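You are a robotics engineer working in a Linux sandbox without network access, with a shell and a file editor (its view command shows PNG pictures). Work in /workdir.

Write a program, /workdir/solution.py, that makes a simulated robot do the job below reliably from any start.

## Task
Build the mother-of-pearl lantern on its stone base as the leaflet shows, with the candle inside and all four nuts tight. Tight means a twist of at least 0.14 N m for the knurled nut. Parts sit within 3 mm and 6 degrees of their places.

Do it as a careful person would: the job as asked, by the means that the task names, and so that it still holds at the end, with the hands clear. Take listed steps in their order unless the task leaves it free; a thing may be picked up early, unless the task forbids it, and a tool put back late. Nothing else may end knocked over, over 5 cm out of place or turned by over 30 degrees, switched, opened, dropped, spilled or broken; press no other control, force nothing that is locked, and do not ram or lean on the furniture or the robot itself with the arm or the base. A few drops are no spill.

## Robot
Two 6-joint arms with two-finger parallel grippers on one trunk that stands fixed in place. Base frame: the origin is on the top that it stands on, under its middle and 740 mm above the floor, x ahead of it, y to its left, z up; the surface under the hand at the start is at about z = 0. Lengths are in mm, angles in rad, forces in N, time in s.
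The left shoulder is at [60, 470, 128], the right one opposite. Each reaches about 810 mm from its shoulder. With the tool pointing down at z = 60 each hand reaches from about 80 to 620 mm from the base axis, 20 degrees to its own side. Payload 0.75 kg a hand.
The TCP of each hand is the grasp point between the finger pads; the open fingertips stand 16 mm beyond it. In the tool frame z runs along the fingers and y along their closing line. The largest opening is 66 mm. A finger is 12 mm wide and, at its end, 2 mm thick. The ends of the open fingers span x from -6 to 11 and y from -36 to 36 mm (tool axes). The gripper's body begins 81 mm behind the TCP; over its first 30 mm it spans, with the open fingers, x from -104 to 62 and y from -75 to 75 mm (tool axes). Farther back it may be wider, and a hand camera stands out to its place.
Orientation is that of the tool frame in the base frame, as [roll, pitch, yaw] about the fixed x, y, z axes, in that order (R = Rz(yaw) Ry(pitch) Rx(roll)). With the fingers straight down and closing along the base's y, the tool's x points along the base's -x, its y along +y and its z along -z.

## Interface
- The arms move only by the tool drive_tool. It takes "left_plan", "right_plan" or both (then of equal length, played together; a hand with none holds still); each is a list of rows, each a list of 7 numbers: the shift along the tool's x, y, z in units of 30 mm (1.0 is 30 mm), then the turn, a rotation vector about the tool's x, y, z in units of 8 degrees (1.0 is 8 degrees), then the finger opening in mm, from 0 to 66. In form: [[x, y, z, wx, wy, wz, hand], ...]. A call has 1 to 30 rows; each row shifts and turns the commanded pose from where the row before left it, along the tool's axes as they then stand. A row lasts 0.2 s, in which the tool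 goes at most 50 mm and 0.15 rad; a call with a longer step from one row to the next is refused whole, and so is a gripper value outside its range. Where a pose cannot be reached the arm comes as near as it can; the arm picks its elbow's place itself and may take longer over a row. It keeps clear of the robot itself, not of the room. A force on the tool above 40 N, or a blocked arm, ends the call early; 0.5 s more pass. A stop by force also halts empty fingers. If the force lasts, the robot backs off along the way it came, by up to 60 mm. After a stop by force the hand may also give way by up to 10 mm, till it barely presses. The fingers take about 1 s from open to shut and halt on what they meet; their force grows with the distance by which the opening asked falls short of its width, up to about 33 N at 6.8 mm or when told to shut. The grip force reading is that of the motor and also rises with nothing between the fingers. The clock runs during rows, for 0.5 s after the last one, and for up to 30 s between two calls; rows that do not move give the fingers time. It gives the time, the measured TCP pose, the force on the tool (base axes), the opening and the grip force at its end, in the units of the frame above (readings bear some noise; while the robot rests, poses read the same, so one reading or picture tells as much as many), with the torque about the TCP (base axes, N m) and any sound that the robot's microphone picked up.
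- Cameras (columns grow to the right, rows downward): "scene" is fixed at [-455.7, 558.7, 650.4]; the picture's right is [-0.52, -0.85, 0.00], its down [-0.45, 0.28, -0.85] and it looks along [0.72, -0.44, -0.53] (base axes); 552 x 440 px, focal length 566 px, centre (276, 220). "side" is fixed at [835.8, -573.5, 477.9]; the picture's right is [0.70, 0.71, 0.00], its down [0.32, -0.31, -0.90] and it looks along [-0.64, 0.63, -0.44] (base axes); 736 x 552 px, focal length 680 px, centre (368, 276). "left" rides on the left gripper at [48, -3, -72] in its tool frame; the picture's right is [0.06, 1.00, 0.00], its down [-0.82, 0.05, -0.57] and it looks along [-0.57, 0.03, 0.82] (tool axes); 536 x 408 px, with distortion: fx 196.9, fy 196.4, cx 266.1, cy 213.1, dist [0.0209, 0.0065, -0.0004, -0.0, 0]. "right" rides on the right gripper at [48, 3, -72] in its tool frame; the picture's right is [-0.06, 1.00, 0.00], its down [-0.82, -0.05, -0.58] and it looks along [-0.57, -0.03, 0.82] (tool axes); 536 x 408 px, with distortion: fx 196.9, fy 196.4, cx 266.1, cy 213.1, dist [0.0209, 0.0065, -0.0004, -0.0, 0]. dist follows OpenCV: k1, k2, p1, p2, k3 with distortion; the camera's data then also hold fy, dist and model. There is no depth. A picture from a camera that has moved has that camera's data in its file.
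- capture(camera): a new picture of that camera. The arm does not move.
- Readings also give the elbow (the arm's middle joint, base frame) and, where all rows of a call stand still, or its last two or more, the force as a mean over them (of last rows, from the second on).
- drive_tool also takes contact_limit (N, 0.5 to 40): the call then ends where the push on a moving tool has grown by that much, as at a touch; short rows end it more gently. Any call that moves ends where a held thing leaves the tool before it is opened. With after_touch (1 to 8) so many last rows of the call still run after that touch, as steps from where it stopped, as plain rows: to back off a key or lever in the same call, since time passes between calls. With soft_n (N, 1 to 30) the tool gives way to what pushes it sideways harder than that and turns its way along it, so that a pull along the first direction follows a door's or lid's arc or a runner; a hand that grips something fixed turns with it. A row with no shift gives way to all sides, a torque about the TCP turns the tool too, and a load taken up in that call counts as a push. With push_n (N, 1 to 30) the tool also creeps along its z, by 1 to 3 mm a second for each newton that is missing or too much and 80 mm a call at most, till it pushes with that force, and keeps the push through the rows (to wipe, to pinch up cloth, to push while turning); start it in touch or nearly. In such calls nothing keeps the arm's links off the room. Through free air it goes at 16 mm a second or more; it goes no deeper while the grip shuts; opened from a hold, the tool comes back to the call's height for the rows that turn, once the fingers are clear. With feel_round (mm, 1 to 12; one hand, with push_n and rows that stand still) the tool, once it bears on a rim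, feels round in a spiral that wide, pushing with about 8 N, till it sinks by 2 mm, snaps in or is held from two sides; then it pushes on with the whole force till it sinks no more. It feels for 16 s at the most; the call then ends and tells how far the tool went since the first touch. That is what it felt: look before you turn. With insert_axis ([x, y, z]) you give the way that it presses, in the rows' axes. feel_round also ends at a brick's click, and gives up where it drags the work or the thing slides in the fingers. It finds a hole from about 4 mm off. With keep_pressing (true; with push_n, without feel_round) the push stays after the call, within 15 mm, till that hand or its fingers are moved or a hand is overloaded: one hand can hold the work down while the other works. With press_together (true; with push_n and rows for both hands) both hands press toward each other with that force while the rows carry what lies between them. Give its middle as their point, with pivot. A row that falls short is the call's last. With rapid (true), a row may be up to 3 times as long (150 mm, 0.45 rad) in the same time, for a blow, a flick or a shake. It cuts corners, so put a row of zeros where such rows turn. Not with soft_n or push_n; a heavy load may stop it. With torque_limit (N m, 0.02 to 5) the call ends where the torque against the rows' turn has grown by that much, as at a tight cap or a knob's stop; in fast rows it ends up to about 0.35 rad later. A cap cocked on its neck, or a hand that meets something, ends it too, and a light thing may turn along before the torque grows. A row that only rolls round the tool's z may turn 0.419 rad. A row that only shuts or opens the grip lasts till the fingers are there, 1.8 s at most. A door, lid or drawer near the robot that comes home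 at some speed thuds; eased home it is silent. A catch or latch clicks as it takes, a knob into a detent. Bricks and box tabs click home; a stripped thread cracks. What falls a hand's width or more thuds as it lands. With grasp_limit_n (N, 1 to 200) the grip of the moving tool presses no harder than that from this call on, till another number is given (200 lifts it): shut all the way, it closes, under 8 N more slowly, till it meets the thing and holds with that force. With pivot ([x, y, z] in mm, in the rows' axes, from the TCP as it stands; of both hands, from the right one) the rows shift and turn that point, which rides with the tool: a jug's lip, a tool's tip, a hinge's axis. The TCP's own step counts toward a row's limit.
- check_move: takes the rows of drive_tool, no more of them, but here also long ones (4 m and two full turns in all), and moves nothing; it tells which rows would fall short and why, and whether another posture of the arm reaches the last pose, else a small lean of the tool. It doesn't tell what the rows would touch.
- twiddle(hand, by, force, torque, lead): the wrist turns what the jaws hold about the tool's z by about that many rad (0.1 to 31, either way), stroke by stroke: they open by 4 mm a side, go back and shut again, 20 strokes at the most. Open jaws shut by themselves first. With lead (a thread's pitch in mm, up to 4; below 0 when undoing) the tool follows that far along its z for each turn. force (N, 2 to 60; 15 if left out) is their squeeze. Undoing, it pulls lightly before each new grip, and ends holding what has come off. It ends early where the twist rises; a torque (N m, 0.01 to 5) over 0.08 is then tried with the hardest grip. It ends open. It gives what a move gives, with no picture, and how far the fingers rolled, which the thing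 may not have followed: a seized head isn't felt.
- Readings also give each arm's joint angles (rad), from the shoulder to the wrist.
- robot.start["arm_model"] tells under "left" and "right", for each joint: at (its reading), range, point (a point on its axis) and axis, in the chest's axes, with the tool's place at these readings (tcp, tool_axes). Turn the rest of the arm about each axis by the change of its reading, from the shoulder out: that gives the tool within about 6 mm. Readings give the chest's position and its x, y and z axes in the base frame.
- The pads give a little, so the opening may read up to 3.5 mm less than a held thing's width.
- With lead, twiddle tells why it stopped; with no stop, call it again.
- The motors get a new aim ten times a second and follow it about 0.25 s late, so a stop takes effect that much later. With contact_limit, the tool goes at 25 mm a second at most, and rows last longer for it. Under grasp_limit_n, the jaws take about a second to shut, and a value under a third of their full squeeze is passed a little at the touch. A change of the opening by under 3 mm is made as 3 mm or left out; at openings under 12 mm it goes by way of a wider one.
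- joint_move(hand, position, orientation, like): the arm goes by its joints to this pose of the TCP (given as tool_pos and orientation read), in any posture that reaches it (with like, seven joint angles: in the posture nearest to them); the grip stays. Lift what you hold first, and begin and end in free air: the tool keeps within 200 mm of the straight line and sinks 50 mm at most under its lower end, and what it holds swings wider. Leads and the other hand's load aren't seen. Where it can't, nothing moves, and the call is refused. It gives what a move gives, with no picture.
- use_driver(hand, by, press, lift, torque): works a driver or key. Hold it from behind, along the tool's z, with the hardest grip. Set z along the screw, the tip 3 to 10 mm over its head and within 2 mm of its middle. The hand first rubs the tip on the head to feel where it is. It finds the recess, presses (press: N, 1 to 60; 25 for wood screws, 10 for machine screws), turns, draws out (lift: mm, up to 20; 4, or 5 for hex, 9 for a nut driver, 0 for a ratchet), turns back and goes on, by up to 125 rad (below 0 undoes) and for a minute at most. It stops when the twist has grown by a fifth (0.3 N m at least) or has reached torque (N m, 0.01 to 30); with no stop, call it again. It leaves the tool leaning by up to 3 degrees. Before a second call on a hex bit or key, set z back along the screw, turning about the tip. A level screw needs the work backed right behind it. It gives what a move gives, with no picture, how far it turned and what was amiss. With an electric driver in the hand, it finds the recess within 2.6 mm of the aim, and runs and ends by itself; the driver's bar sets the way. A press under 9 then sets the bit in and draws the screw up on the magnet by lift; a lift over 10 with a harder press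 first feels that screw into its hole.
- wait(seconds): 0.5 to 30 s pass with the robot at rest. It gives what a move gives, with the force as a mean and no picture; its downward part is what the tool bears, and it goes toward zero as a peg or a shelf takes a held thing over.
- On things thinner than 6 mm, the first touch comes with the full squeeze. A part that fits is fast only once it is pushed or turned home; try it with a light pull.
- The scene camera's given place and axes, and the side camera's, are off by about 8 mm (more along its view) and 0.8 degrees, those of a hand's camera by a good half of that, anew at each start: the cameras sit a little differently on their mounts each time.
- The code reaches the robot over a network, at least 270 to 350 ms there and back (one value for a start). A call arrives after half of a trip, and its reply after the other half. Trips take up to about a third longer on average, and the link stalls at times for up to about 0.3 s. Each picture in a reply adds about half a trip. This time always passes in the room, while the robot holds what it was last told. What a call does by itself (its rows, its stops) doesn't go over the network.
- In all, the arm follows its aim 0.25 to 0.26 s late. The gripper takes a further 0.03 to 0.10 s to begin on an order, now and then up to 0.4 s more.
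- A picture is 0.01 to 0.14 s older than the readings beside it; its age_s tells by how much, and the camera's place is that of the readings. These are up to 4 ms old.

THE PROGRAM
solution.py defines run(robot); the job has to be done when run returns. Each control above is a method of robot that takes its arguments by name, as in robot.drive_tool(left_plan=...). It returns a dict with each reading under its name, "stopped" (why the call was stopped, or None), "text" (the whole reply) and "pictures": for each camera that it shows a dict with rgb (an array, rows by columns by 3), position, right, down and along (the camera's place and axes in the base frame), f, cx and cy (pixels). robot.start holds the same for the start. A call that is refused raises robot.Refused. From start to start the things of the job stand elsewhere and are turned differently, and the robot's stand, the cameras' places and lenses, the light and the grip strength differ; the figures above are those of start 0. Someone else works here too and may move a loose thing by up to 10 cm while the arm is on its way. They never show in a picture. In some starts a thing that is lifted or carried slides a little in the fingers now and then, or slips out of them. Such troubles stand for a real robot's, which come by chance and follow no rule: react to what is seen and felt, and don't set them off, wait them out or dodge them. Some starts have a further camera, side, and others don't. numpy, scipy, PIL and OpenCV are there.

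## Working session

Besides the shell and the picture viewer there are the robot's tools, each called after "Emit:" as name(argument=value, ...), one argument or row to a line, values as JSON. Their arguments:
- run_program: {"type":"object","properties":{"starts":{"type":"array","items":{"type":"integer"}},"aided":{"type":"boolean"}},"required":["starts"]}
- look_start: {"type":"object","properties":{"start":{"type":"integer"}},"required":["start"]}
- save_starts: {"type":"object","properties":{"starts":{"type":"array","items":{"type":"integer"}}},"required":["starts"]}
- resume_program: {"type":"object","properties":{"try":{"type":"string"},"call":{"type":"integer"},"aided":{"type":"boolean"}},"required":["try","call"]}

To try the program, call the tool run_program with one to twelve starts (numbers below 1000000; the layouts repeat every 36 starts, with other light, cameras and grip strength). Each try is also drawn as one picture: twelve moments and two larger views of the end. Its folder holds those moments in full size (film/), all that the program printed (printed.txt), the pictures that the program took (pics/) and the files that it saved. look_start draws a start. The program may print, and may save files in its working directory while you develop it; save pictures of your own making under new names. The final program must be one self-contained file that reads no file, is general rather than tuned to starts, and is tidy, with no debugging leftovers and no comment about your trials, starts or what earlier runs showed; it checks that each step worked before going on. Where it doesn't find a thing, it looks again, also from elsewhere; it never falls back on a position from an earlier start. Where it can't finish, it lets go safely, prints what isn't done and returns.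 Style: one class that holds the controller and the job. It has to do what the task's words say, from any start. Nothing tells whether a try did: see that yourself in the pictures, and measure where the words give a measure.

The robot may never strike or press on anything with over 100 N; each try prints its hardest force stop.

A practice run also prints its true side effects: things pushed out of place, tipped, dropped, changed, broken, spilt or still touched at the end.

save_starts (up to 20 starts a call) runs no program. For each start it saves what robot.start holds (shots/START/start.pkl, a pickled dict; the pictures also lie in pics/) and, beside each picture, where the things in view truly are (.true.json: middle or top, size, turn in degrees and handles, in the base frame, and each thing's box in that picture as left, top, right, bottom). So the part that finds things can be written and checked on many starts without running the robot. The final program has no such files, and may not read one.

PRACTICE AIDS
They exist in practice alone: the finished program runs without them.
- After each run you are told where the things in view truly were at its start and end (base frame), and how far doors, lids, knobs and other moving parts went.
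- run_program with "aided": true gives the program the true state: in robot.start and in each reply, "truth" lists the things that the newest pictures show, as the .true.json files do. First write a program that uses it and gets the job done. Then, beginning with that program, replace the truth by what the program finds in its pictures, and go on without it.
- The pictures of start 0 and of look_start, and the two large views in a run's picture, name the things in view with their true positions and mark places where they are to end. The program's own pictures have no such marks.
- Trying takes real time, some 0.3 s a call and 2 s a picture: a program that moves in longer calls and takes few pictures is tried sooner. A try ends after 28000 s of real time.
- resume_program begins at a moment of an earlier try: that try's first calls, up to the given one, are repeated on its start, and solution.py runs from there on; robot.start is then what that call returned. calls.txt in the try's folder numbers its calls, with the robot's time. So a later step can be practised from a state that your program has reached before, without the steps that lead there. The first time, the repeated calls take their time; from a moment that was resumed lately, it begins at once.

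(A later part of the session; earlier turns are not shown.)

Emit:
run_program(
  starts=[109,110,111,115,118,120,124,126,127,129,131,137],
)

```text
start 109: the program ran to its end; ended at 2358 s after 1104 calls; force stops 0; side effects: none; picture: runs/023_start109/film.png
truly, at the start (base frame, mm): candle cup middle [185.0, 268.0, 10.0], turned -63.0 degrees; pillar candle middle [153.0, 101.0, 20.0], turned -179.0 degrees; corner post middle [282.0, 200.0, 64.0], turned -95.0 degrees; corner post middle [277.0, 147.0, 64.0], turned -95.0 degrees; corner post middle [273.0, 93.0, 64.0], turned -95.0 degrees; corner post middle [268.0, 39.0, 64.0], turned -95.0 degrees; carved panel middle [392.0, 196.0, 25.0], turned 3.0 degrees; carved panel middle [394.0, 150.0, 25.0], turned 3.0 degrees; carved panel middle [397.0, 104.0, 25.0], turned 3.0 degrees; carved panel middle [399.0, 58.0, 25.0], turned 3.0 degrees; shell pane middle [381.0, -228.0, 34.0], turned 7.0 degrees; shell pane middle [386.0, -274.0, 34.0], turned 7.0 degrees; shell pane middle [392.0, -320.0, 34.0], turned 7.0 degrees; shell pane middle [397.0, -365.0, 34.0], turned 7.0 degrees; top frame middle [419.0, -531.0, 19.0], turned -96.0 degrees; copper cowl middle [444.0, 361.0, 26.0], turned -27.0 degrees
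truly, at the end (base frame, mm): pillar candle middle [327.0, -102.0, 54.0], turned -106.0 degrees; corner post middle [280.0, -143.0, 83.0], turned 177.0 degrees; corner post middle [284.0, -55.0, 83.0], turned -92.0 degrees; corner post middle [373.0, -59.0, 83.0], turned 177.0 degrees; corner post middle [368.0, -148.0, 83.0], turned 177.0 degrees; carved panel middle [328.0, -57.0, 56.0], turned -3.0 degrees; carved panel middle [325.0, -145.0, 56.0], turned 177.0 degrees; carved panel middle [282.0, -99.0, 56.0], turned -93.0 degrees; carved panel middle [370.0, -103.0, 56.0], turned 87.0 degrees; shell pane middle [329.0, -58.0, 105.0], turned -3.0 degrees; shell pane middle [324.0, -145.0, 105.0], turned -3.0 degrees; shell pane middle [370.0, -103.0, 105.0], turned 87.0 degrees; shell pane middle [282.0, -99.0, 105.0], turned 87.0 degrees; top frame middle [327.0, -101.0, 140.0], turned -3.0 degrees; copper cowl middle [326.0, -101.0, 162.0], turned -109.0 degrees; knurled nut middle [372.0, -60.0, 155.0], turned -4.0 degrees
0.0)
1074   to -1.5: (0.1 -0.6 0.7 | -0.1 0.3 -0.1) share 0.69 (-0.0 -0.0 0.1 | -0.1 -0.2 -0.0)
1077 left (-0.1 -0.6 0.0 | 0.0 0.0 -0.0) share 0.75
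1077 TAKE cowl 1 right tilt 0 [139.  80.   0.] seat None q [1.42 0.81 0.9  0.01 1.44 0.08] cost 0.0 drop 0
1083 confirm 0.7878871416004701 0.7878871416004701
1085 take miss [1.3 0.3 3.1] [0.  0.1 0.1] share 0.62
1087 take miss [-0.3 -0.4  0.4] [0.1 0.4 0.1] share 0.65
1088 gripped 16.6 of 18.4 32.7
1090 held (1.2 -0.1 -0.7 | -0.0 0.4 -0.1) share 0.68
1090 LEAVE cowl 1 right tilt 0 [ 328. -101.  138.] seat 0 q [ 0.94  0.34  1.25  0.01  1.55 -0.1 ] cost 0.0 drop 0
1095   to 12.4: (-0.5 -0.2 12.4 | -0.2 0.1 0.0) share 0.66 (-0.1 0.0 -0.5 | -0.0 -0.1 0.0)
1097   to 2.4: (-0.9 0.7 2.3 | -0.1 0.3 -0.0) share 0.64 (0.1 -0.1 -0.6 | -0.0 -0.3 0.1)
1099   to -2.0: (-0.7 0.7 -0.8 | -0.0 0.4 0.1) share 0.58 (0.3 -0.0 -0.9 | -0.0 -0.6 0.2)
1102 left (-0.7 0.6 -0.6 | 0.2 0.2 0.1) share 0.59
The lantern is built and its nuts are tight.
calls 1104 cpu 97

start 110: the program ran to its end; ended at 2458 s after 1235 calls; force stops 0; side effects: none; picture: runs/023_start110/film.png
truly, at the start (base frame, mm): candle cup middle [133.0, 236.0, 10.0], turned -132.0 degrees; pillar candle middle [393.0, 59.0, 20.0], turned -98.0 degrees; corner post middle [227.0, 242.0, 64.0], turned -89.0 degrees; corner post middle [228.0, 188.0, 64.0], turned -89.0 degrees; corner post middle [230.0, 134.0, 64.0], turned -89.0 degrees; corner post middle [231.0, 80.0, 64.0], turned -89.0 degrees; carved panel middle [323.0, 268.0, 25.0], turned 14.0 degrees; carved panel middle [334.0, 224.0, 25.0], turned 14.0 degrees; carved panel middle [345.0, 179.0, 25.0], turned 14.0 degrees; carved panel middle [356.0, 134.0, 25.0], turned 14.0 degrees; shell pane middle [296.0, -218.0, 34.0], turned 12.0 degrees; shell pane middle [306.0, -263.0, 34.0], turned 12.0 degrees; shell pane middle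 [315.0, -308.0, 34.0], turned 12.0 degrees; shell pane middle [324.0, -353.0, 34.0], turned 12.0 degrees; top frame middle [303.0, -510.0, 19.0], turned -66.0 degrees; copper cowl middle [370.0, 389.0, 26.0], turned -59.0 degrees
truly, at the end (base frame, mm): candle cup middle [275.0, -53.0, 40.0], turned -162.0 degrees; pillar candle middle [275.0, -52.0, 54.0], turned -145.0 degrees; corner post middle [231.0, -97.0, 83.0], turned 178.0 degrees; corner post middle [321.0, -10.0, 83.0], turned -92.0 degrees; corner post middle [233.0, -8.0, 83.0], turned -90.0 degrees; corner post middle [318.0, -99.0, 83.0], turned 177.0 degrees; carved panel middle [274.0, -98.0, 56.0], turned -2.0 degrees; carved panel middle [232.0, -53.0, 56.0], turned 88.0 degrees; carved panel middle [278.0, -9.0, 56.0], turned -2.0 degrees; carved panel middle [319.0, -55.0, 56.0], turned 89.0 degrees; shell pane middle [276.0, -10.0, 105.0], turned -1.0 degrees; shell pane middle [275.0, -98.0, 105.0], turned -1.0 degrees; shell pane middle [320.0, -54.0, 105.0], turned 89.0 degrees; shell pane middle [231.0, -52.0, 105.0], turned 88.0 degrees; top frame middle [275.0, -54.0, 140.0], turned -1.0 degrees; copper cowl middle [274.0, -53.0, 162.0], turned -106.0 degrees
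ll -2.32 -> -2.334 20.6 [-7.3, -12.0, -2.2] twist 0.34 
1206   roll -2.70 -> -2.693 35.6 [-2.9, -5.6, -4.8] twist -0.05 
1207   tight at 0.7, twist 0.276 base (276.8 -56.4 0.0 | 0.0 0.0 -1.4)
1208 TAKE cowl 1 left tilt 12 [373. 386.   0.] seat None q [-0.27 -0.04  2.29  0.03  0.71 -0.01] cost 0.0 drop 0
1214 confirm 0.7291271766231036 0.7291271766231036
1216 take miss [-1.  -0.7 -0.6] [ 0.  -0.2  0.2] share 0.68
1217 gripped 16.8 of 18.4 24.6
1219 held (0.8 0.0 0.3 | 0.0 0.2 -0.0) share 0.64
1219 LEAVE cowl 1 left tilt 12 [276. -56. 138.] seat 0 q [-1.19  0.66  0.74  0.05  1.55 -0.12] cost 0.3 drop 0
1225   to 12.4: (0.6 -0.8 11.8 | -0.0 0.0 -0.2) share 0.61 (-0.0 -0.0 0.0 | -0.0 0.0 -0.1)
1227   to 2.4: (-0.6 -0.6 1.9 | -0.0 0.4 -0.2) share 0.61 (-0.0 -0.0 0.1 | -0.0 0.1 -0.0)
1229   to -2.0: (0.0 -0.7 0.0 | -0.1 -0.4 -0.2) share 0.61 (-0.1 -0.0 0.1 | -0.0 0.3 -0.1)
1232 left (-0.8 -0.6 -0.4 | -0.1 -0.1 -0.1) share 0.66
The lantern is built and its nuts are tight.
calls 1235 cpu 102

start 111: the program ran to its end; ended at 2470 s after 1215 calls; force stops 0; side effects: none; picture: runs/023_start111/film.png
truly, at the start (base frame, mm): candle cup middle [48.0, 279.0, 10.0], turned 143.0 degrees; pillar candle middle [99.0, 151.0, 20.0], turned -115.0 degrees; corner post middle [256.0, 265.0, 64.0], turned -86.0 degrees; corner post middle [259.0, 211.0, 64.0], turned -86.0 degrees; corner post middle [263.0, 157.0, 64.0], turned -86.0 degrees; corner post middle [267.0, 103.0, 64.0], turned -86.0 degrees; carved panel middle [377.0, 165.0, 25.0], turned 4.0 degrees; carved panel middle [380.0, 119.0, 25.0], turned 4.0 degrees; carved panel middle [384.0, 73.0, 25.0], turned 4.0 degrees; carved panel middle [387.0, 27.0, 25.0], turned 4.0 degrees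; shell pane middle [380.0, -276.0, 34.0], turned 6.0 degrees; shell pane middle [385.0, -322.0, 34.0], turned 6.0 degrees; shell pane middle [390.0, -367.0, 34.0], turned 6.0 degrees; shell pane middle [395.0, -413.0, 34.0], turned 6.0 degrees; top frame middle [337.0, -540.0, 19.0], turned -95.0 degrees; copper cowl middle [502.0, 362.0, 26.0], turned -140.0 degrees
truly, at the end (base frame, mm): candle cup middle [320.0, -111.0, 40.0], turned 169.0 degrees; pillar candle middle [321.0, -112.0, 54.0], turned -102.0 degrees; corner post middle [367.0, -70.0, 83.0], turned -94.0 degrees; corner post middle [274.0, -153.0, 83.0], turned 177.0 degrees; corner post middle [279.0, -65.0, 83.0], turned -94.0 degrees; corner post middle [362.0, -158.0, 83.0], turned 176.0 degrees; carved panel middle [364.0, -114.0, 56.0], turned -93.0 degrees; carved panel middle [317.0, -155.0, 56.0], turned 178.0 degrees; carved panel middle [323.0, -68.0, 56.0], turned -3.0 degrees; carved panel middle [276.0, -110.0, 56.0], turned 87.0 degrees; shell pane middle [323.0, -68.0, 105.0], turned -3.0 degrees; shell pane middle [318.0, -156.0, 105.0], turned -3.0 degrees; shell pane middle [364.0, -114.0, 105.0], turned 87.0 degrees; shell pane middle [277.0, -109.0, 105.0], turned 87.0 degrees; top frame middle [319.0, -110.0, 140.0], turned -3.0 degrees; copper cowl middle [319.0, -110.0, 162.0], turned 141.0 degrees
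 | 0.3 -0.2 -0.1) share 0.63 (-0.1 0.0 0.1 | 0.0 -0.1 -0.0)
1186   to -1.5: (1.0 0.8 -0.4 | 0.2 -0.3 -0.2) share 0.64 (-0.2 0.0 0.1 | 0.0 0.1 -0.0)
1189 left (0.3 -0.5 0.0 | 0.0 0.0 0.0) share 0.62
1189 TAKE cowl 1 right tilt 0 [160.  -0.   0.] seat None q [ 1.35  0.53  1.42  0.01  1.22 -0.02] cost 0.0 drop 0
1196 confirm 0.5790949104520475 0.5790949104520475
1198 take miss [ 0.7 -0.4 -0.8] [ 0.   0.1 -0.2] share 0.55
1199 gripped 16.8 of 18.4 33.2
1201 held (-1.0 -0.2 0.3 | -0.3 0.4 0.0) share 0.65
1201 LEAVE cowl 1 right tilt 0 [ 322. -110.  138.] seat 0 q [ 0.93  0.3   1.31  0.01  1.55 -0.12] cost 0.0 drop 0
1206   to 12.4: (-0.3 0.5 13.2 | -0.0 0.0 0.1) share 0.56 (0.0 -0.1 0.0 | -0.1 -0.0 0.0)
1208   to 2.4: (0.4 0.4 2.4 | -0.0 0.2 -0.0) share 0.54 (0.2 -0.1 0.0 | -0.1 -0.2 0.0)
1210   to -2.0: (0.4 0.2 -0.0 | 0.1 -0.0 -0.2) share 0.43 (0.3 -0.1 -0.2 | -0.0 -0.5 0.0)
1213 left (0.1 0.3 -0.3 | 0.2 0.2 0.4) share 0.47
The lantern is built and its nuts are tight.
calls 1215 cpu 108

start 115: the program ran to its end; ended at 1849 s after 928 calls; force stops 0; side effects: none; picture: runs/023_start115/film.png
truly, at the start (base frame, mm): candle cup middle [184.0, 255.0, 10.0], turned -113.0 degrees; pillar candle middle [139.0, 342.0, 20.0], turned 43.0 degrees; corner post middle [174.0, 164.0, 64.0], turned -111.0 degrees; corner post middle [155.0, 114.0, 64.0], turned -111.0 degrees; corner post middle [136.0, 63.0, 64.0], turned -111.0 degrees; corner post middle [117.0, 13.0, 64.0], turned -111.0 degrees; carved panel middle [306.0, 243.0, 25.0], turned 5.0 degrees; carved panel middle [310.0, 198.0, 25.0], turned 5.0 degrees; carved panel middle [314.0, 152.0, 25.0], turned 5.0 degrees; carved panel middle [318.0, 106.0, 25.0], turned 5.0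 degrees; shell pane middle [354.0, -229.0, 34.0], turned 1.0 degrees; shell pane middle [355.0, -275.0, 34.0], turned 1.0 degrees; shell pane middle [356.0, -321.0, 34.0], turned 1.0 degrees; shell pane middle [357.0, -367.0, 34.0], turned 1.0 degrees; top frame middle [355.0, -550.0, 19.0], turned -69.0 degrees; copper cowl middle [514.0, 214.0, 26.0], turned -155.0 degrees
truly, at the end (base frame, mm): candle cup middle [332.0, -107.0, 40.0], turned -117.0 degrees; pillar candle middle [332.0, -107.0, 54.0], turned 8.0 degrees; corner post middle [380.0, -65.0, 83.0], turned 176.0 degrees; corner post middle [286.0, -147.0, 83.0], turned 176.0 degrees; corner post middle [374.0, -153.0, 83.0], turned 176.0 degrees; corner post middle [292.0, -60.0, 83.0], turned 87.0 degrees; carved panel middle [337.0, -63.0, 56.0], turned 177.0 degrees; carved panel middle [377.0, -109.0, 56.0], turned -94.0 degrees; carved panel middle [331.0, -151.0, 56.0], turned 176.0 degrees; carved panel middle [289.0, -104.0, 56.0], turned -94.0 degrees; shell pane middle [336.0, -62.0, 105.0], turned -4.0 degrees; shell pane middle [331.0, -150.0, 105.0], turned -4.0 degrees; shell pane middle [377.0, -109.0, 105.0], turned 86.0 degrees; shell pane middle [290.0, -103.0, 105.0], turned 86.0 degrees; top frame middle [333.0, -106.0, 140.0], turned -4.0 degrees; copper cowl middle [514.0, 214.0, 26.0], turned -155.0 degrees
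d can bring a nut to its place
Setback: no hand can bring a nut to its place.
 926 TROUBLE no hand can bring a nut to its place
Setback: no hand can bring a nut to its place.
 926 TROUBLE no hand can bring a nut to its place
Setback: no hand can bring a nut to its place.
 926 TROUBLE no hand can bring a nut to its place
Setback: no hand can bring a nut to its place.
 926 TROUBLE no hand can bring a nut to its place
Setback: no hand can bring a nut to its place.
 926 TROUBLE no hand can bring a nut to its place
Setback: no hand can bring a nut to its place.
 926 TROUBLE no hand can bring a nut to its place
Setback: no hand can bring a nut to its place.
 926 TROUBLE no hand can bring a nut to its place
Setback: no hand can bring a nut to its place.
 926 TROUBLE no hand can bring a nut to its place
Setback: no hand can bring a nut to its place.
 926 TROUBLE no hand can bring a nut to its place
Setback: no hand can bring a nut to its place.
Not in place: nut, nut, cowl.
calls 928 cpu 193

start 118: the program ran to its end; ended at 2056 s after 1008 calls; force stops 0; side effects: none; picture: runs/023_start118/film.png
truly, at the start (base frame, mm): candle cup middle [158.0, 152.0, 10.0], turned -96.0 degrees; pillar candle middle [246.0, 483.0, 20.0], turned 159.0 degrees; corner post middle [250.0, 289.0, 64.0], turned -79.0 degrees; corner post middle [260.0, 236.0, 64.0], turned -79.0 degrees; corner post middle [271.0, 183.0, 64.0], turned -79.0 degrees; corner post middle [281.0, 130.0, 64.0], turned -79.0 degrees; carved panel middle [386.0, 337.0, 25.0], turned -5.0 degrees; carved panel middle [382.0, 291.0, 25.0], turned -5.0 degrees; carved panel middle [379.0, 245.0, 25.0], turned -5.0 degrees; carved panel middle [375.0, 199.0, 25.0], turned -5.0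 degrees; shell pane middle [380.0, -156.0, 34.0], turned 0.0 degrees; shell pane middle [380.0, -202.0, 34.0], turned 0.0 degrees; shell pane middle [380.0, -248.0, 34.0], turned 0.0 degrees; shell pane middle [380.0, -294.0, 34.0], turned 0.0 degrees; top frame middle [206.0, -330.0, 19.0], turned -112.0 degrees; copper cowl middle [532.0, 370.0, 26.0], turned 73.0 degrees
truly, at the end (base frame, mm): candle cup middle [328.0, -3.0, 40.0], turned -109.0 degrees; pillar candle middle [330.0, -3.0, 54.0], turned 69.0 degrees; corner post middle [372.0, -47.0, 83.0], turned -92.0 degrees; corner post middle [284.0, -46.0, 83.0], turned -90.0 degrees; corner post middle [372.0, 41.0, 83.0], turned -91.0 degrees; corner post middle [285.0, 42.0, 83.0], turned 0.0 degrees; carved panel middle [329.0, 41.0, 56.0], turned -1.0 degrees; carved panel middle [284.0, -2.0, 56.0], turned -90.0 degrees; carved panel middle [372.0, -3.0, 56.0], turned -90.0 degrees; carved panel middle [328.0, -47.0, 56.0], turned 179.0 degrees; shell pane middle [329.0, 42.0, 105.0], turned -1.0 degrees; shell pane middle [372.0, -2.0, 105.0], turned 90.0 degrees; shell pane middle [328.0, -46.0, 105.0], turned -1.0 degrees; shell pane middle [284.0, -2.0, 105.0], turned 90.0 degrees; top frame middle [329.0, -3.0, 140.0], turned -90.0 degrees; copper cowl middle [328.0, -2.0, 162.0], turned 28.0 degrees
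.] seat None q [-0.22  0.38  1.68  0.01  0.83  0.07] cost 0.0 drop 0
 982 confirm 0.7648232806056227 0.7648232806056227
 984 take miss [ 0.6 -1.7 -0.6] [ 0.   0.2 -0.4] share 0.68
 986 take miss [ 0.8 -1.3  1.2] [-0.1 -0.1 -0.4] share 0.64
 987 gripped 16.5 of 18.4 30.1
 989 held (-1.2 -0.1 -1.3 | -0.2 -0.1 0.0) share 0.65
 989 LEAVE cowl 1 left tilt 12 [324.  -3. 138.] seat 0 q [-1.08  0.51  1.    0.03  1.38 -0.01] cost 0.0 drop 0
 994   to 12.4: (-1.1 -0.5 11.8 | -0.1 0.2 0.1) share 0.53 (-0.0 -0.0 0.0 | -0.0 0.1 -0.0)
 996   to 12.4: (2.1 0.2 15.4 | 0.0 -0.6 0.1) share 0.55 (0.0 -0.0 0.1 | 0.0 0.0 -0.0)
 998   to 12.4: (-0.4 0.4 13.2 | -0.0 0.1 0.1) share 0.55 (0.0 -0.0 -0.0 | -0.0 -0.0 -0.0)
1000   to 2.4: (0.0 0.9 3.8 | 0.0 0.0 0.0) share 0.56 (-0.0 -0.0 0.0 | -0.0 0.1 -0.1)
1002   to -2.0: (-0.6 -0.2 0.1 | 0.0 -0.2 0.1) share 0.56 (-0.0 -0.0 0.0 | -0.1 0.2 -0.1)
1005 left (-0.7 -0.3 -0.2 | -0.1 -0.1 -0.1) share 0.64
The lantern is built and its nuts are tight.
calls 1008 cpu 78

start 120: the program ran to its end; ended at 2144 s after 974 calls; force stops 0; side effects: none; picture: runs/023_start120/film.png
truly, at the start (base frame, mm): candle cup middle [327.0, 513.0, 10.0], turned -45.0 degrees; pillar candle middle [326.0, 613.0, 20.0], turned 119.0 degrees; corner post middle [241.0, 389.0, 64.0], turned -109.0 degrees; corner post middle [224.0, 338.0, 64.0], turned -109.0 degrees; corner post middle [206.0, 287.0, 64.0], turned -109.0 degrees; corner post middle [189.0, 236.0, 64.0], turned -109.0 degrees; carved panel middle [340.0, 404.0, 25.0], turned 1.0 degrees; carved panel middle [340.0, 358.0, 25.0], turned 1.0 degrees; carved panel middle [341.0, 312.0, 25.0], turned 1.0 degrees; carved panel middle [342.0, 266.0, 25.0], turned 1.0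 degrees; shell pane middle [374.0, -34.0, 34.0], turned -7.0 degrees; shell pane middle [369.0, -79.0, 34.0], turned -7.0 degrees; shell pane middle [363.0, -125.0, 34.0], turned -7.0 degrees; shell pane middle [358.0, -171.0, 34.0], turned -7.0 degrees; top frame middle [210.0, -288.0, 19.0], turned -77.0 degrees; copper cowl middle [566.0, 521.0, 26.0], turned 82.0 degrees
truly, at the end (base frame, mm): candle cup middle [327.0, 103.0, 40.0], turned -150.0 degrees; pillar candle middle [327.0, 104.0, 54.0], turned -2.0 degrees; corner post middle [372.0, 147.0, 83.0], turned -89.0 degrees; corner post middle [283.0, 147.0, 83.0], turned -91.0 degrees; corner post middle [283.0, 59.0, 83.0], turned -88.0 degrees; corner post middle [371.0, 59.0, 83.0], turned 178.0 degrees; carved panel middle [327.0, 59.0, 56.0], turned -1.0 degrees; carved panel middle [328.0, 147.0, 56.0], turned 0.0 degrees; carved panel middle [371.0, 102.0, 56.0], turned -91.0 degrees; carved panel middle [282.0, 104.0, 56.0], turned -91.0 degrees; shell pane middle [371.0, 103.0, 105.0], turned -91.0 degrees; shell pane middle [283.0, 104.0, 105.0], turned 90.0 degrees; shell pane middle [327.0, 60.0, 105.0], turned 0.0 degrees; shell pane middle [328.0, 147.0, 105.0], turned 0.0 degrees; top frame middle [327.0, 103.0, 140.0], turned 90.0 degrees; copper cowl middle [326.0, 103.0, 162.0], turned 22.0 degrees
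693 35.5 [0.3, 0.0, -1.6] twist -0.00 
 948   tight at 1.0, twist 0.255 base (322.7 105.3 0.0 | 0.0 0.0 -0.3)
 949 TAKE cowl 1 left tilt 0 [561. 522.   0.] seat None q [ 0.11  0.61  1.28 -0.03  1.23  0.12] cost 0.0 drop 0
 952 confirm 0.8397973813166065 0.8397973813166065
 954 take miss [-0.2 -1.   0.4] [ 0.1  0.2 -0.2] share 0.72
 955 gripped 16.8 of 18.4 29.4
 957 held (-0.4 0.0 -1.4 | 0.1 -0.1 -0.0) share 0.74
 957 LEAVE cowl 1 left tilt -0 [323. 106. 138.] seat 0 q [-0.94  0.32  1.28 -0.03  1.51  0.12] cost 0.0 drop 0
 963   to 12.4: (-2.6 -0.0 11.4 | -0.0 0.2 -0.0) share 0.63 (-0.0 0.0 0.1 | 0.0 0.1 0.0)
 965   to 12.4: (-0.6 -0.5 12.4 | -0.0 0.0 0.0) share 0.62 (-0.0 0.0 0.0 | 0.0 0.0 0.0)
 967   to 2.4: (-0.2 -0.8 0.6 | -0.1 0.0 0.1) share 0.62 (0.1 0.0 -0.1 | -0.0 -0.0 0.1)
 969   to -2.0: (0.1 -0.8 -0.3 | -0.0 -0.1 0.1) share 0.62 (0.1 0.0 -0.0 | 0.0 -0.1 0.1)
 972 left (-0.2 -0.9 -0.2 | -0.1 -0.0 0.1) share 0.66
The lantern is built and its nuts are tight.
calls 974 cpu 102

start 124: the program ran to its end; ended at 2171 s after 1047 calls; force stops 0; side effects: none; picture: runs/023_start124/film.png
truly, at the start (base frame, mm): candle cup middle [199.0, 422.0, 10.0], turned -23.0 degrees; pillar candle middle [38.0, 133.0, 20.0], turned -26.0 degrees; corner post middle [293.0, 335.0, 64.0], turned -91.0 degrees; corner post middle [293.0, 281.0, 64.0], turned -91.0 degrees; corner post middle [292.0, 227.0, 64.0], turned -91.0 degrees; corner post middle [292.0, 173.0, 64.0], turned -91.0 degrees; carved panel middle [403.0, 349.0, 25.0], turned -3.0 degrees; carved panel middle [400.0, 303.0, 25.0], turned -3.0 degrees; carved panel middle [397.0, 257.0, 25.0], turned -3.0 degrees; carved panel middle [394.0, 211.0, 25.0], turned -3.0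 degrees; shell pane middle [412.0, -148.0, 34.0], turned -33.0 degrees; shell pane middle [387.0, -187.0, 34.0], turned -33.0 degrees; shell pane middle [362.0, -225.0, 34.0], turned -33.0 degrees; shell pane middle [337.0, -264.0, 34.0], turned -33.0 degrees; top frame middle [319.0, -449.0, 19.0], turned -100.0 degrees; copper cowl middle [401.0, 467.0, 26.0], turned 43.0 degrees
truly, at the end (base frame, mm): candle cup middle [328.0, 2.0, 40.0], turned -99.0 degrees; pillar candle middle [328.0, 3.0, 54.0], turned -41.0 degrees; corner post middle [284.0, 47.0, 83.0], turned -91.0 degrees; corner post middle [372.0, 46.0, 83.0], turned -92.0 degrees; corner post middle [371.0, -43.0, 83.0], turned 178.0 degrees; corner post middle [283.0, -41.0, 83.0], turned -89.0 degrees; carved panel middle [329.0, 46.0, 56.0], turned -1.0 degrees; carved panel middle [283.0, 3.0, 56.0], turned -91.0 degrees; carved panel middle [372.0, 2.0, 56.0], turned -91.0 degrees; carved panel middle [327.0, -42.0, 56.0], turned 179.0 degrees; shell pane middle [327.0, -42.0, 105.0], turned -1.0 degrees; shell pane middle [371.0, 1.0, 105.0], turned 89.0 degrees; shell pane middle [327.0, 47.0, 105.0], turned -1.0 degrees; shell pane middle [283.0, 3.0, 105.0], turned 89.0 degrees; top frame middle [327.0, 2.0, 140.0], turned -1.0 degrees; copper cowl middle [327.0, 2.0, 162.0], turned -18.0 degrees
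0.26 
1020   roll -2.27 -> -2.288 20.7 [6.4, -9.9, 3.1] twist 0.26 
1022   roll -2.70 -> -2.693 35.5 [3.3, -4.0, 1.3] twist -0.00 
1023   tight at 0.4, twist 0.255 base (330.0 3.7 0.0 | 0.0 0.0 -0.7)
1024 TAKE cowl 1 left tilt 12 [403. 468.   0.] seat None q [ 0.    0.    2.23 -0.03  0.7   0.  ] cost 0.0 drop 0
1028 confirm 0.7265380372075149 0.7265380372075149
1030 take miss [-0.4  0.5  0.1] [0.1 0.1 0.2] share 0.66
1031 gripped 16.6 of 18.4 32.9
1033 held (0.2 -0.2 -0.4 | -0.2 0.4 -0.0) share 0.62
1033 LEAVE cowl 1 left tilt 12 [330.   4. 138.] seat 0 q [-1.04  0.49  1.03 -0.04  1.41  0.03] cost 0.0 drop 0
1038   to 12.4: (0.9 -0.7 10.7 | -0.2 0.3 -0.3) share 0.54 (0.0 -0.0 0.1 | -0.0 -0.0 0.0)
1040   to 2.4: (0.6 -0.6 0.0 | -0.1 -0.1 0.0) share 0.57 (-0.0 -0.0 0.1 | -0.1 0.2 0.0)
1042   to -2.0: (0.5 -0.6 0.3 | -0.2 -0.5 0.1) share 0.57 (-0.0 -0.0 0.1 | -0.1 0.2 0.0)
1045 left (0.2 -0.5 -0.4 | -0.2 0.1 -0.3) share 0.65
The lantern is built and its nuts are tight.
calls 1047 cpu 89

start 126: the program ran to its end; ended at 2084 s after 1002 calls; force stops 0; side effects: none; picture: runs/023_start126/film.png
truly, at the start (base frame, mm): candle cup middle [491.0, 417.0, 10.0], turned 124.0 degrees; pillar candle middle [157.0, 227.0, 20.0], turned -122.0 degrees; corner post middle [258.0, 462.0, 64.0], turned -81.0 degrees; corner post middle [267.0, 409.0, 64.0], turned -81.0 degrees; corner post middle [276.0, 356.0, 64.0], turned -81.0 degrees; corner post middle [285.0, 303.0, 64.0], turned -81.0 degrees; carved panel middle [380.0, 404.0, 25.0], turned 0.0 degrees; carved panel middle [380.0, 358.0, 25.0], turned 0.0 degrees; carved panel middle [380.0, 312.0, 25.0], turned 0.0 degrees; carved panel middle [380.0, 266.0, 25.0], turned 0.0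 degrees; shell pane middle [387.0, -16.0, 34.0], turned 0.0 degrees; shell pane middle [387.0, -62.0, 34.0], turned 0.0 degrees; shell pane middle [387.0, -108.0, 34.0], turned 0.0 degrees; shell pane middle [388.0, -154.0, 34.0], turned 0.0 degrees; top frame middle [243.0, -347.0, 19.0], turned -71.0 degrees; copper cowl middle [379.0, 516.0, 26.0], turned 30.0 degrees
truly, at the end (base frame, mm): candle cup middle [321.0, 108.0, 40.0], turned 42.0 degrees; pillar candle middle [321.0, 108.0, 54.0], turned -142.0 degrees; corner post middle [369.0, 148.0, 83.0], turned -95.0 degrees; corner post middle [282.0, 156.0, 83.0], turned -95.0 degrees; corner post middle [362.0, 60.0, 83.0], turned 176.0 degrees; corner post middle [274.0, 68.0, 83.0], turned -96.0 degrees; carved panel middle [278.0, 111.0, 56.0], turned -95.0 degrees; carved panel middle [326.0, 152.0, 56.0], turned -5.0 degrees; carved panel middle [366.0, 104.0, 56.0], turned -95.0 degrees; carved panel middle [318.0, 64.0, 56.0], turned -5.0 degrees; shell pane middle [278.0, 112.0, 105.0], turned -95.0 degrees; shell pane middle [318.0, 64.0, 105.0], turned -5.0 degrees; shell pane middle [365.0, 105.0, 105.0], turned 85.0 degrees; shell pane middle [326.0, 151.0, 105.0], turned -5.0 degrees; top frame middle [322.0, 108.0, 140.0], turned 85.0 degrees; copper cowl middle [322.0, 108.0, 162.0], turned -35.0 degrees
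t 0.24 
 976   roll -2.21 -> -2.231 20.8 [-3.1, 2.9, -1.1] twist 0.27 
 978   roll -2.70 -> -2.690 35.6 [-0.9, 1.2, -1.4] twist -0.02 
 979   tight at 1.3, twist 0.256 base (324.9 107.5 0.0 | 0.0 0.0 -4.1)
 980 TAKE cowl 1 left tilt 0 [381. 515.   0.] seat None q [0.14 0.07 2.13 0.   0.95 0.06] cost 0.0 drop 0
 983 confirm 0.7702727710780469 0.7702727710780469
 985 take miss [-0.4  1.1 -0.4] [-0.1  0.   0.2] share 0.70
 986 gripped 16.9 of 18.4 25.6
 988 held (-0.0 -0.0 -0.1 | 0.0 0.1 0.0) share 0.71
 988 LEAVE cowl 1 left tilt 0 [326. 108. 138.] seat 0 q [-0.94  0.31  1.29  0.01  1.53  0.1 ] cost 0.0 drop 0
 993   to 12.4: (0.3 0.2 13.3 | 0.1 -0.2 0.0) share 0.61 (-0.1 -0.0 0.1 | -0.0 0.1 0.1)
 995   to 2.4: (0.1 -0.4 1.2 | -0.0 0.2 -0.1) share 0.63 (0.1 -0.0 0.1 | -0.0 -0.0 0.1)
 997   to -2.0: (0.2 -0.6 -0.3 | -0.0 -0.2 0.2) share 0.58 (0.0 -0.1 -0.0 | -0.0 0.1 0.1)
1000 left (0.1 -0.5 -0.5 | -0.1 -0.0 -0.0) share 0.64
The lantern is built and its nuts are tight.
calls 1002 cpu 88

start 127: the program ran to its end; ended at 2233 s after 1086 calls; force stops 0; side effects: none; picture: runs/023_start127/film.png
truly, at the start (base frame, mm): candle cup middle [70.0, 241.0, 10.0], turned 143.0 degrees; pillar candle middle [302.0, 343.0, 20.0], turned 169.0 degrees; corner post middle [286.0, 226.0, 64.0], turned -95.0 degrees; corner post middle [281.0, 172.0, 64.0], turned -95.0 degrees; corner post middle [277.0, 118.0, 64.0], turned -95.0 degrees; corner post middle [272.0, 64.0, 64.0], turned -95.0 degrees; carved panel middle [383.0, 200.0, 25.0], turned 12.0 degrees; carved panel middle [392.0, 155.0, 25.0], turned 12.0 degrees; carved panel middle [402.0, 110.0, 25.0], turned 12.0 degrees; carved panel middle [411.0, 65.0, 25.0], turned 12.0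 degrees; shell pane middle [285.0, -244.0, 34.0], turned -5.0 degrees; shell pane middle [281.0, -290.0, 34.0], turned -5.0 degrees; shell pane middle [278.0, -336.0, 34.0], turned -5.0 degrees; shell pane middle [274.0, -382.0, 34.0], turned -5.0 degrees; top frame middle [281.0, -533.0, 19.0], turned -96.0 degrees; copper cowl middle [609.0, 174.0, 26.0], turned -71.0 degrees
truly, at the end (base frame, mm): candle cup middle [317.0, -101.0, 40.0], turned 13.0 degrees; pillar candle middle [316.0, -101.0, 54.0], turned 98.0 degrees; corner post middle [267.0, -135.0, 83.0], turned 78.0 degrees; corner post middle [284.0, -49.0, 83.0], turned -102.0 degrees; corner post middle [370.0, -66.0, 83.0], turned 169.0 degrees; corner post middle [353.0, -153.0, 83.0], turned 168.0 degrees; carved panel middle [310.0, -145.0, 56.0], turned 168.0 degrees; carved panel middle [327.0, -58.0, 56.0], turned -11.0 degrees; carved panel middle [275.0, -92.0, 56.0], turned -101.0 degrees; carved panel middle [361.0, -109.0, 56.0], turned 79.0 degrees; shell pane middle [327.0, -58.0, 105.0], turned -11.0 degrees; shell pane middle [309.0, -144.0, 105.0], turned -12.0 degrees; shell pane middle [362.0, -110.0, 105.0], turned 79.0 degrees; shell pane middle [276.0, -92.0, 105.0], turned 79.0 degrees; top frame middle [319.0, -100.0, 140.0], turned -12.0 degrees; copper cowl middle [319.0, -100.0, 162.0], turned -142.0 degrees
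1 0.3 6.7 | 0.0 2.4 -0.1) share 0.46 (2.1 0.0 0.3 | 0.0 -2.7 0.0)
1057   to -1.5: (0.4 0.3 1.2 | -0.0 2.6 -0.1) share 0.46 (2.2 -0.0 0.2 | -0.0 -3.1 0.1)
1060 left (1.6 0.3 0.0 | 0.0 0.0 -0.0) share 0.69
1060 TAKE cowl 1 right tilt 0 [161. -21.   0.] seat None q [1.33 0.45 1.54 0.02 1.17 0.06] cost 0.0 drop 0
1067 confirm 0.6689462896565095 0.6689462896565095
1069 take miss [-0.4  0.8 -1.2] [-0.2 -0.2  0. ] share 0.57
1070 gripped 16.8 of 18.4 33.0
1072 held (0.1 -0.2 0.7 | -0.1 0.6 -0.1) share 0.66
1072 LEAVE cowl 1 right tilt 1 [321. -98. 138.] seat 0 q [0.94 0.32 1.27 0.02 1.55 0.11] cost 0.0 drop 0
1077   to 12.4: (-0.1 -0.4 12.9 | -0.0 -0.1 0.2) share 0.58 (0.0 -0.0 -0.0 | -0.0 -0.0 0.0)
1079   to 2.4: (-0.7 -0.1 1.4 | -0.0 0.1 -0.0) share 0.52 (0.3 -0.1 -0.2 | -0.0 -0.0 0.0)
1081   to -2.0: (0.2 0.0 -0.5 | 0.0 0.2 -0.1) share 0.46 (0.2 -0.1 -0.1 | -0.0 -0.4 -0.0)
1084 left (-0.0 -0.0 -0.4 | -0.0 0.2 0.1) share 0.54
The lantern is built and its nuts are tight.
calls 1086 cpu 102

start 129: the program ran to its end; ended at 2207 s after 1103 calls; force stops 0; side effects: none; picture: runs/023_start129/film.png
truly, at the start (base frame, mm): candle cup middle [155.0, 279.0, 10.0], turned 53.0 degrees; pillar candle middle [538.0, 355.0, 20.0], turned -162.0 degrees; corner post middle [275.0, 286.0, 64.0], turned -91.0 degrees; corner post middle [273.0, 232.0, 64.0], turned -91.0 degrees; corner post middle [272.0, 178.0, 64.0], turned -91.0 degrees; corner post middle [271.0, 124.0, 64.0], turned -91.0 degrees; carved panel middle [380.0, 279.0, 25.0], turned 0.0 degrees; carved panel middle [380.0, 233.0, 25.0], turned 0.0 degrees; carved panel middle [381.0, 187.0, 25.0], turned 0.0 degrees; carved panel middle [381.0, 141.0, 25.0], turned 0.0 degrees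; shell pane middle [310.0, -132.0, 34.0], turned 2.0 degrees; shell pane middle [312.0, -178.0, 34.0], turned 2.0 degrees; shell pane middle [313.0, -224.0, 34.0], turned 2.0 degrees; shell pane middle [315.0, -270.0, 34.0], turned 2.0 degrees; top frame middle [424.0, -444.0, 19.0], turned -93.0 degrees; copper cowl middle [317.0, 488.0, 26.0], turned 31.0 degrees
truly, at the end (base frame, mm): candle cup middle [330.0, 14.0, 40.0], turned 23.0 degrees; pillar candle middle [329.0, 15.0, 54.0], turned 108.0 degrees; corner post middle [373.0, 58.0, 83.0], turned -90.0 degrees; corner post middle [373.0, -30.0, 83.0], turned -91.0 degrees; corner post middle [285.0, -30.0, 83.0], turned -89.0 degrees; corner post middle [285.0, 58.0, 83.0], turned 0.0 degrees; carved panel middle [330.0, 58.0, 56.0], turned 0.0 degrees; carved panel middle [286.0, 14.0, 56.0], turned -90.0 degrees; carved panel middle [373.0, 14.0, 56.0], turned -90.0 degrees; carved panel middle [330.0, -30.0, 56.0], turned 180.0 degrees; shell pane middle [329.0, 58.0, 105.0], turned 0.0 degrees; shell pane middle [374.0, 15.0, 105.0], turned 90.0 degrees; shell pane middle [329.0, -29.0, 105.0], turned 0.0 degrees; shell pane middle [285.0, 15.0, 105.0], turned 90.0 degrees; top frame middle [329.0, 14.0, 140.0], turned 0.0 degrees; copper cowl middle [317.0, 488.0, 26.0], turned 31.0 degrees
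 -5.4)
1073 TROUBLE the fingers did not get the nut on its rod
Setback: the fingers did not get the nut on its rod.
1077   nut at 1.4 share 0.03 [ -0.1   0.5 -23.2] base (328.5 -0.9 0.0 | 0.0 0.0 -5.4)
1079   nut at 1.4 share 0.04 [0.1 0.1 1.1] base (328.5 -0.9 0.0 | 0.0 0.0 -5.4)
1082 TROUBLE the fingers did not get the nut on its rod
Setback: the fingers did not get the nut on its rod.
1086   nut at 1.4 share 0.03 [ -0.5   0.2 -23.7] base (328.5 -0.9 0.0 | 0.0 0.0 -5.4)
1088   nut at 1.4 share 0.03 [-0.5  0.3 -0.1] base (328.5 -0.9 0.0 | 0.0 0.0 -5.4)
1091 TROUBLE the fingers did not get the nut on its rod
Setback: the fingers did not get the nut on its rod.
1095   nut at 1.4 share 0.03 [  0.4   0.2 -22.8] base (328.5 -0.9 0.0 | 0.0 0.0 -5.4)
1097   nut at 1.4 share 0.04 [0.2 0.2 0.8] base (328.5 -0.9 0.0 | 0.0 0.0 -5.4)
1100 TROUBLE the fingers did not get the nut on its rod
Setback: the fingers did not get the nut on its rod.
Not in place: nut (not tight), cowl.
calls 1103 cpu 93

start 131: the program ran to its end; ended at 2384 s after 1151 calls; force stops 0; side effects: none; picture: runs/023_start131/film.png
truly, at the start (base frame, mm): candle cup middle [180.0, 377.0, 10.0], turned -43.0 degrees; pillar candle middle [333.0, 473.0, 20.0], turned -43.0 degrees; corner post middle [172.0, 213.0, 64.0], turned -78.0 degrees; corner post middle [183.0, 160.0, 64.0], turned -78.0 degrees; corner post middle [195.0, 107.0, 64.0], turned -78.0 degrees; corner post middle [206.0, 54.0, 64.0], turned -78.0 degrees; carved panel middle [378.0, 305.0, 25.0], turned 6.0 degrees; carved panel middle [383.0, 259.0, 25.0], turned 6.0 degrees; carved panel middle [388.0, 213.0, 25.0], turned 6.0 degrees; carved panel middle [393.0, 168.0, 25.0], turned 6.0 degrees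; shell pane middle [374.0, -147.0, 34.0], turned -2.0 degrees; shell pane middle [372.0, -193.0, 34.0], turned -2.0 degrees; shell pane middle [370.0, -239.0, 34.0], turned -2.0 degrees; shell pane middle [368.0, -285.0, 34.0], turned -2.0 degrees; top frame middle [293.0, -468.0, 19.0], turned -94.0 degrees; copper cowl middle [503.0, 445.0, 26.0], turned -41.0 degrees
truly, at the end (base frame, mm): candle cup middle [319.0, -3.0, 40.0], turned -99.0 degrees; pillar candle middle [318.0, -3.0, 54.0], turned -128.0 degrees; corner post middle [368.0, -44.0, 83.0], turned -176.0 degrees; corner post middle [361.0, 44.0, 83.0], turned -85.0 degrees; corner post middle [280.0, -51.0, 83.0], turned -84.0 degrees; corner post middle [273.0, 37.0, 83.0], turned -85.0 degrees; carved panel middle [318.0, 40.0, 56.0], turned 5.0 degrees; carved panel middle [277.0, -8.0, 56.0], turned -86.0 degrees; carved panel middle [364.0, 1.0, 56.0], turned -86.0 degrees; carved panel middle [325.0, -47.0, 56.0], turned -175.0 degrees; shell pane middle [317.0, 41.0, 105.0], turned 5.0 degrees; shell pane middle [365.0, 1.0, 105.0], turned 95.0 degrees; shell pane middle [325.0, -47.0, 105.0], turned 5.0 degrees; shell pane middle [276.0, -7.0, 105.0], turned 95.0 degrees; top frame middle [320.0, -5.0, 140.0], turned 4.0 degrees; copper cowl middle [321.0, -4.0, 162.0], turned -96.0 degrees
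7 
1122   roll -1.87 -> -1.888 20.5 [3.1, 4.1, -1.4] twist 0.26 
1124   roll -2.70 -> -2.693 35.5 [-5.1, -8.7, -4.4] twist -0.04 
1125   tight at 0.4, twist 0.264 base (319.6 -2.8 0.0 | 0.0 0.0 4.6)
1126 TAKE cowl 1 left tilt 12 [502. 443.   0.] seat None q [-0.07  0.29  1.83  0.03  0.81 -0.08] cost 0.0 drop 0
1132 confirm 0.7290684051402594 0.7290684051402594
1134 take miss [-0.7 -0.1  0.4] [ 0.  -0.1  0.3] share 0.60
1135 gripped 16.9 of 18.4 21.9
1137 held (0.1 -0.1 -1.2 | -0.2 0.1 0.1) share 0.57
1137 LEAVE cowl 1 left tilt 12 [320.  -3. 138.] seat 0 q [-1.08  0.5   1.01  0.03  1.41 -0.11] cost 0.0 drop 0
1142   to 12.4: (0.4 0.0 11.9 | 0.1 0.0 -0.4) share 0.53 (-0.0 -0.0 0.1 | -0.0 -0.1 0.0)
1144   to 2.4: (0.8 0.1 0.4 | -0.1 -0.0 -0.1) share 0.56 (0.0 -0.0 0.1 | -0.0 0.1 -0.0)
1146   to -2.0: (0.3 0.6 0.1 | -0.0 -0.3 -0.2) share 0.56 (0.0 -0.1 0.1 | -0.1 0.1 -0.1)
1149 left (0.2 0.5 -0.2 | -0.1 -0.0 0.0) share 0.58
The lantern is built and its nuts are tight.
calls 1151 cpu 109

start 137: the program ran to its end; ended at 2171 s after 1048 calls; force stops 3, the hardest at 40 N; side effects: none; picture: runs/023_start137/film.png
truly, at the start (base frame, mm): candle cup middle [203.0, 461.0, 10.0], turned 65.0 degrees; pillar candle middle [131.0, 230.0, 20.0], turned 68.0 degrees; corner post middle [269.0, 359.0, 64.0], turned -92.0 degrees; corner post middle [267.0, 305.0, 64.0], turned -92.0 degrees; corner post middle [266.0, 251.0, 64.0], turned -92.0 degrees; corner post middle [264.0, 197.0, 64.0], turned -92.0 degrees; carved panel middle [387.0, 281.0, 25.0], turned 4.0 degrees; carved panel middle [391.0, 235.0, 25.0], turned 4.0 degrees; carved panel middle [394.0, 190.0, 25.0], turned 4.0 degrees; carved panel middle [398.0, 144.0,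 25.0], turned 4.0 degrees; shell pane middle [408.0, -155.0, 34.0], turned -7.0 degrees; shell pane middle [402.0, -200.0, 34.0], turned -7.0 degrees; shell pane middle [397.0, -246.0, 34.0], turned -7.0 degrees; shell pane middle [391.0, -292.0, 34.0], turned -7.0 degrees; top frame middle [319.0, -415.0, 19.0], turned -71.0 degrees; copper cowl middle [520.0, 396.0, 26.0], turned 12.0 degrees
truly, at the end (base frame, mm): candle cup middle [334.0, 1.0, 40.0], turned -7.0 degrees; pillar candle middle [335.0, 2.0, 54.0], turned 59.0 degrees; corner post middle [285.0, 40.0, 83.0], turned -83.0 degrees; corner post middle [294.0, -47.0, 83.0], turned -173.0 degrees; corner post middle [381.0, -39.0, 83.0], turned -175.0 degrees; corner post middle [373.0, 49.0, 83.0], turned 5.0 degrees; carved panel middle [330.0, 44.0, 56.0], turned 5.0 degrees; carved panel middle [289.0, -4.0, 56.0], turned -84.0 degrees; carved panel middle [377.0, 5.0, 56.0], turned -84.0 degrees; carved panel middle [338.0, -43.0, 56.0], turned -174.0 degrees; shell pane middle [329.0, 45.0, 105.0], turned 5.0 degrees; shell pane middle [377.0, 6.0, 105.0], turned 95.0 degrees; shell pane middle [337.0, -43.0, 105.0], turned 5.0 degrees; shell pane middle [290.0, -3.0, 105.0], turned 95.0 degrees; top frame middle [334.0, 0.0, 140.0], turned 6.0 degrees; copper cowl middle [334.0, 2.0, 162.0], turned -28.0 degrees
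0.28 
1022   roll -2.15 -> -2.178 20.7 [-11.2, 15.0, -6.1] twist 0.30 
1024   roll -2.70 -> -2.691 35.5 [7.1, -8.6, 3.8] twist -0.00 
1025   tight at 2.1, twist 0.276 base (334.9 -2.2 0.0 | 0.0 0.0 3.0)
1026 TAKE cowl 1 left tilt 12 [522. 394.   0.] seat None q [-0.17  0.37  1.71  0.02  0.88  0.15] cost 0.0 drop 0
1029 confirm 0.7091100023265432 0.7091100023265432
1031 take miss [ 0.8 -0.4  1. ] [-0.   0.7  0. ] share 0.64
1032 gripped 16.8 of 18.4 33.2
1034 held (-1.7 -0.0 -3.0 | 0.0 -0.1 -0.0) share 0.65
1034 LEAVE cowl 1 left tilt 12 [335.  -2. 138.] seat 0 q [-1.06  0.53  0.97  0.06  1.44 -0.02] cost 0.0 drop 0
1039   to 12.4: (0.0 -0.1 15.5 | 0.0 0.1 -0.5) share 0.57 (0.0 0.0 -0.1 | 0.0 -0.0 -0.0)
1041   to 2.4: (0.3 1.0 2.7 | 0.1 0.1 -0.4) share 0.59 (-0.0 0.0 0.1 | 0.0 0.1 0.0)
1043   to -2.0: (-0.1 1.3 0.1 | 0.1 -0.1 -0.4) share 0.60 (-0.0 -0.0 0.1 | -0.0 0.0 0.0)
1046 left (-0.2 1.1 -0.1 | 0.0 0.1 0.2) share 0.66
The lantern is built and its nuts are tight.
calls 1048 cpu 90
```

```bash
cd /workdir; ls runs | tail -15; cat lg.sh; wc -l src/*; ls runs/023_start115 | head -30; grep -c . runs/023_start115/printed.txt
```

```text
021_start92
021_start93
022_start0
023_start109
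023_start110
023_start111
023_start115
023_start118
023_start120
023_start124
023_start126
023_start127
023_start129
023_start131
023_start137
#!/bin/bash
# lg.sh run from to [width]
grep -v "^Setback" runs/$1/printed.txt | awk -v a=$2 -v b=$3 '$1+0>=a && $1+0<=b' | grep -v "roll -2.70" | cut -c1-${4:-125}
  145 src/a_geometry.py
  321 src/b_shapes.py
  211 src/c_pictures.py
  207 src/d_filter.py
  188 src/e_seeing.py
  184 src/f_motion.py
  172 src/g_planning.py
  351 src/h_handling.py
 1779 total
calls.pkl
calls.txt
ck0054.pkl
ck0066.pkl
ck0076.pkl
ck0088.pkl
ck0100.pkl
ck0111.pkl
ck0122.pkl
ck0134.pkl
ck0150.pkl
ck0158.pkl
ck0174.pkl
ck0184.pkl
ck0200.pkl
ck0208.pkl
ck0224.pkl
ck0234.pkl
ck0252.pkl
ck0264.pkl
ck0290.pkl
ck0301.pkl
ck0330.pkl
ck0343.pkl
ck0365.pkl
ck0375.pkl
ck0398.pkl
ck0411.pkl
ck0435.pkl
ck0445.pkl
400
```

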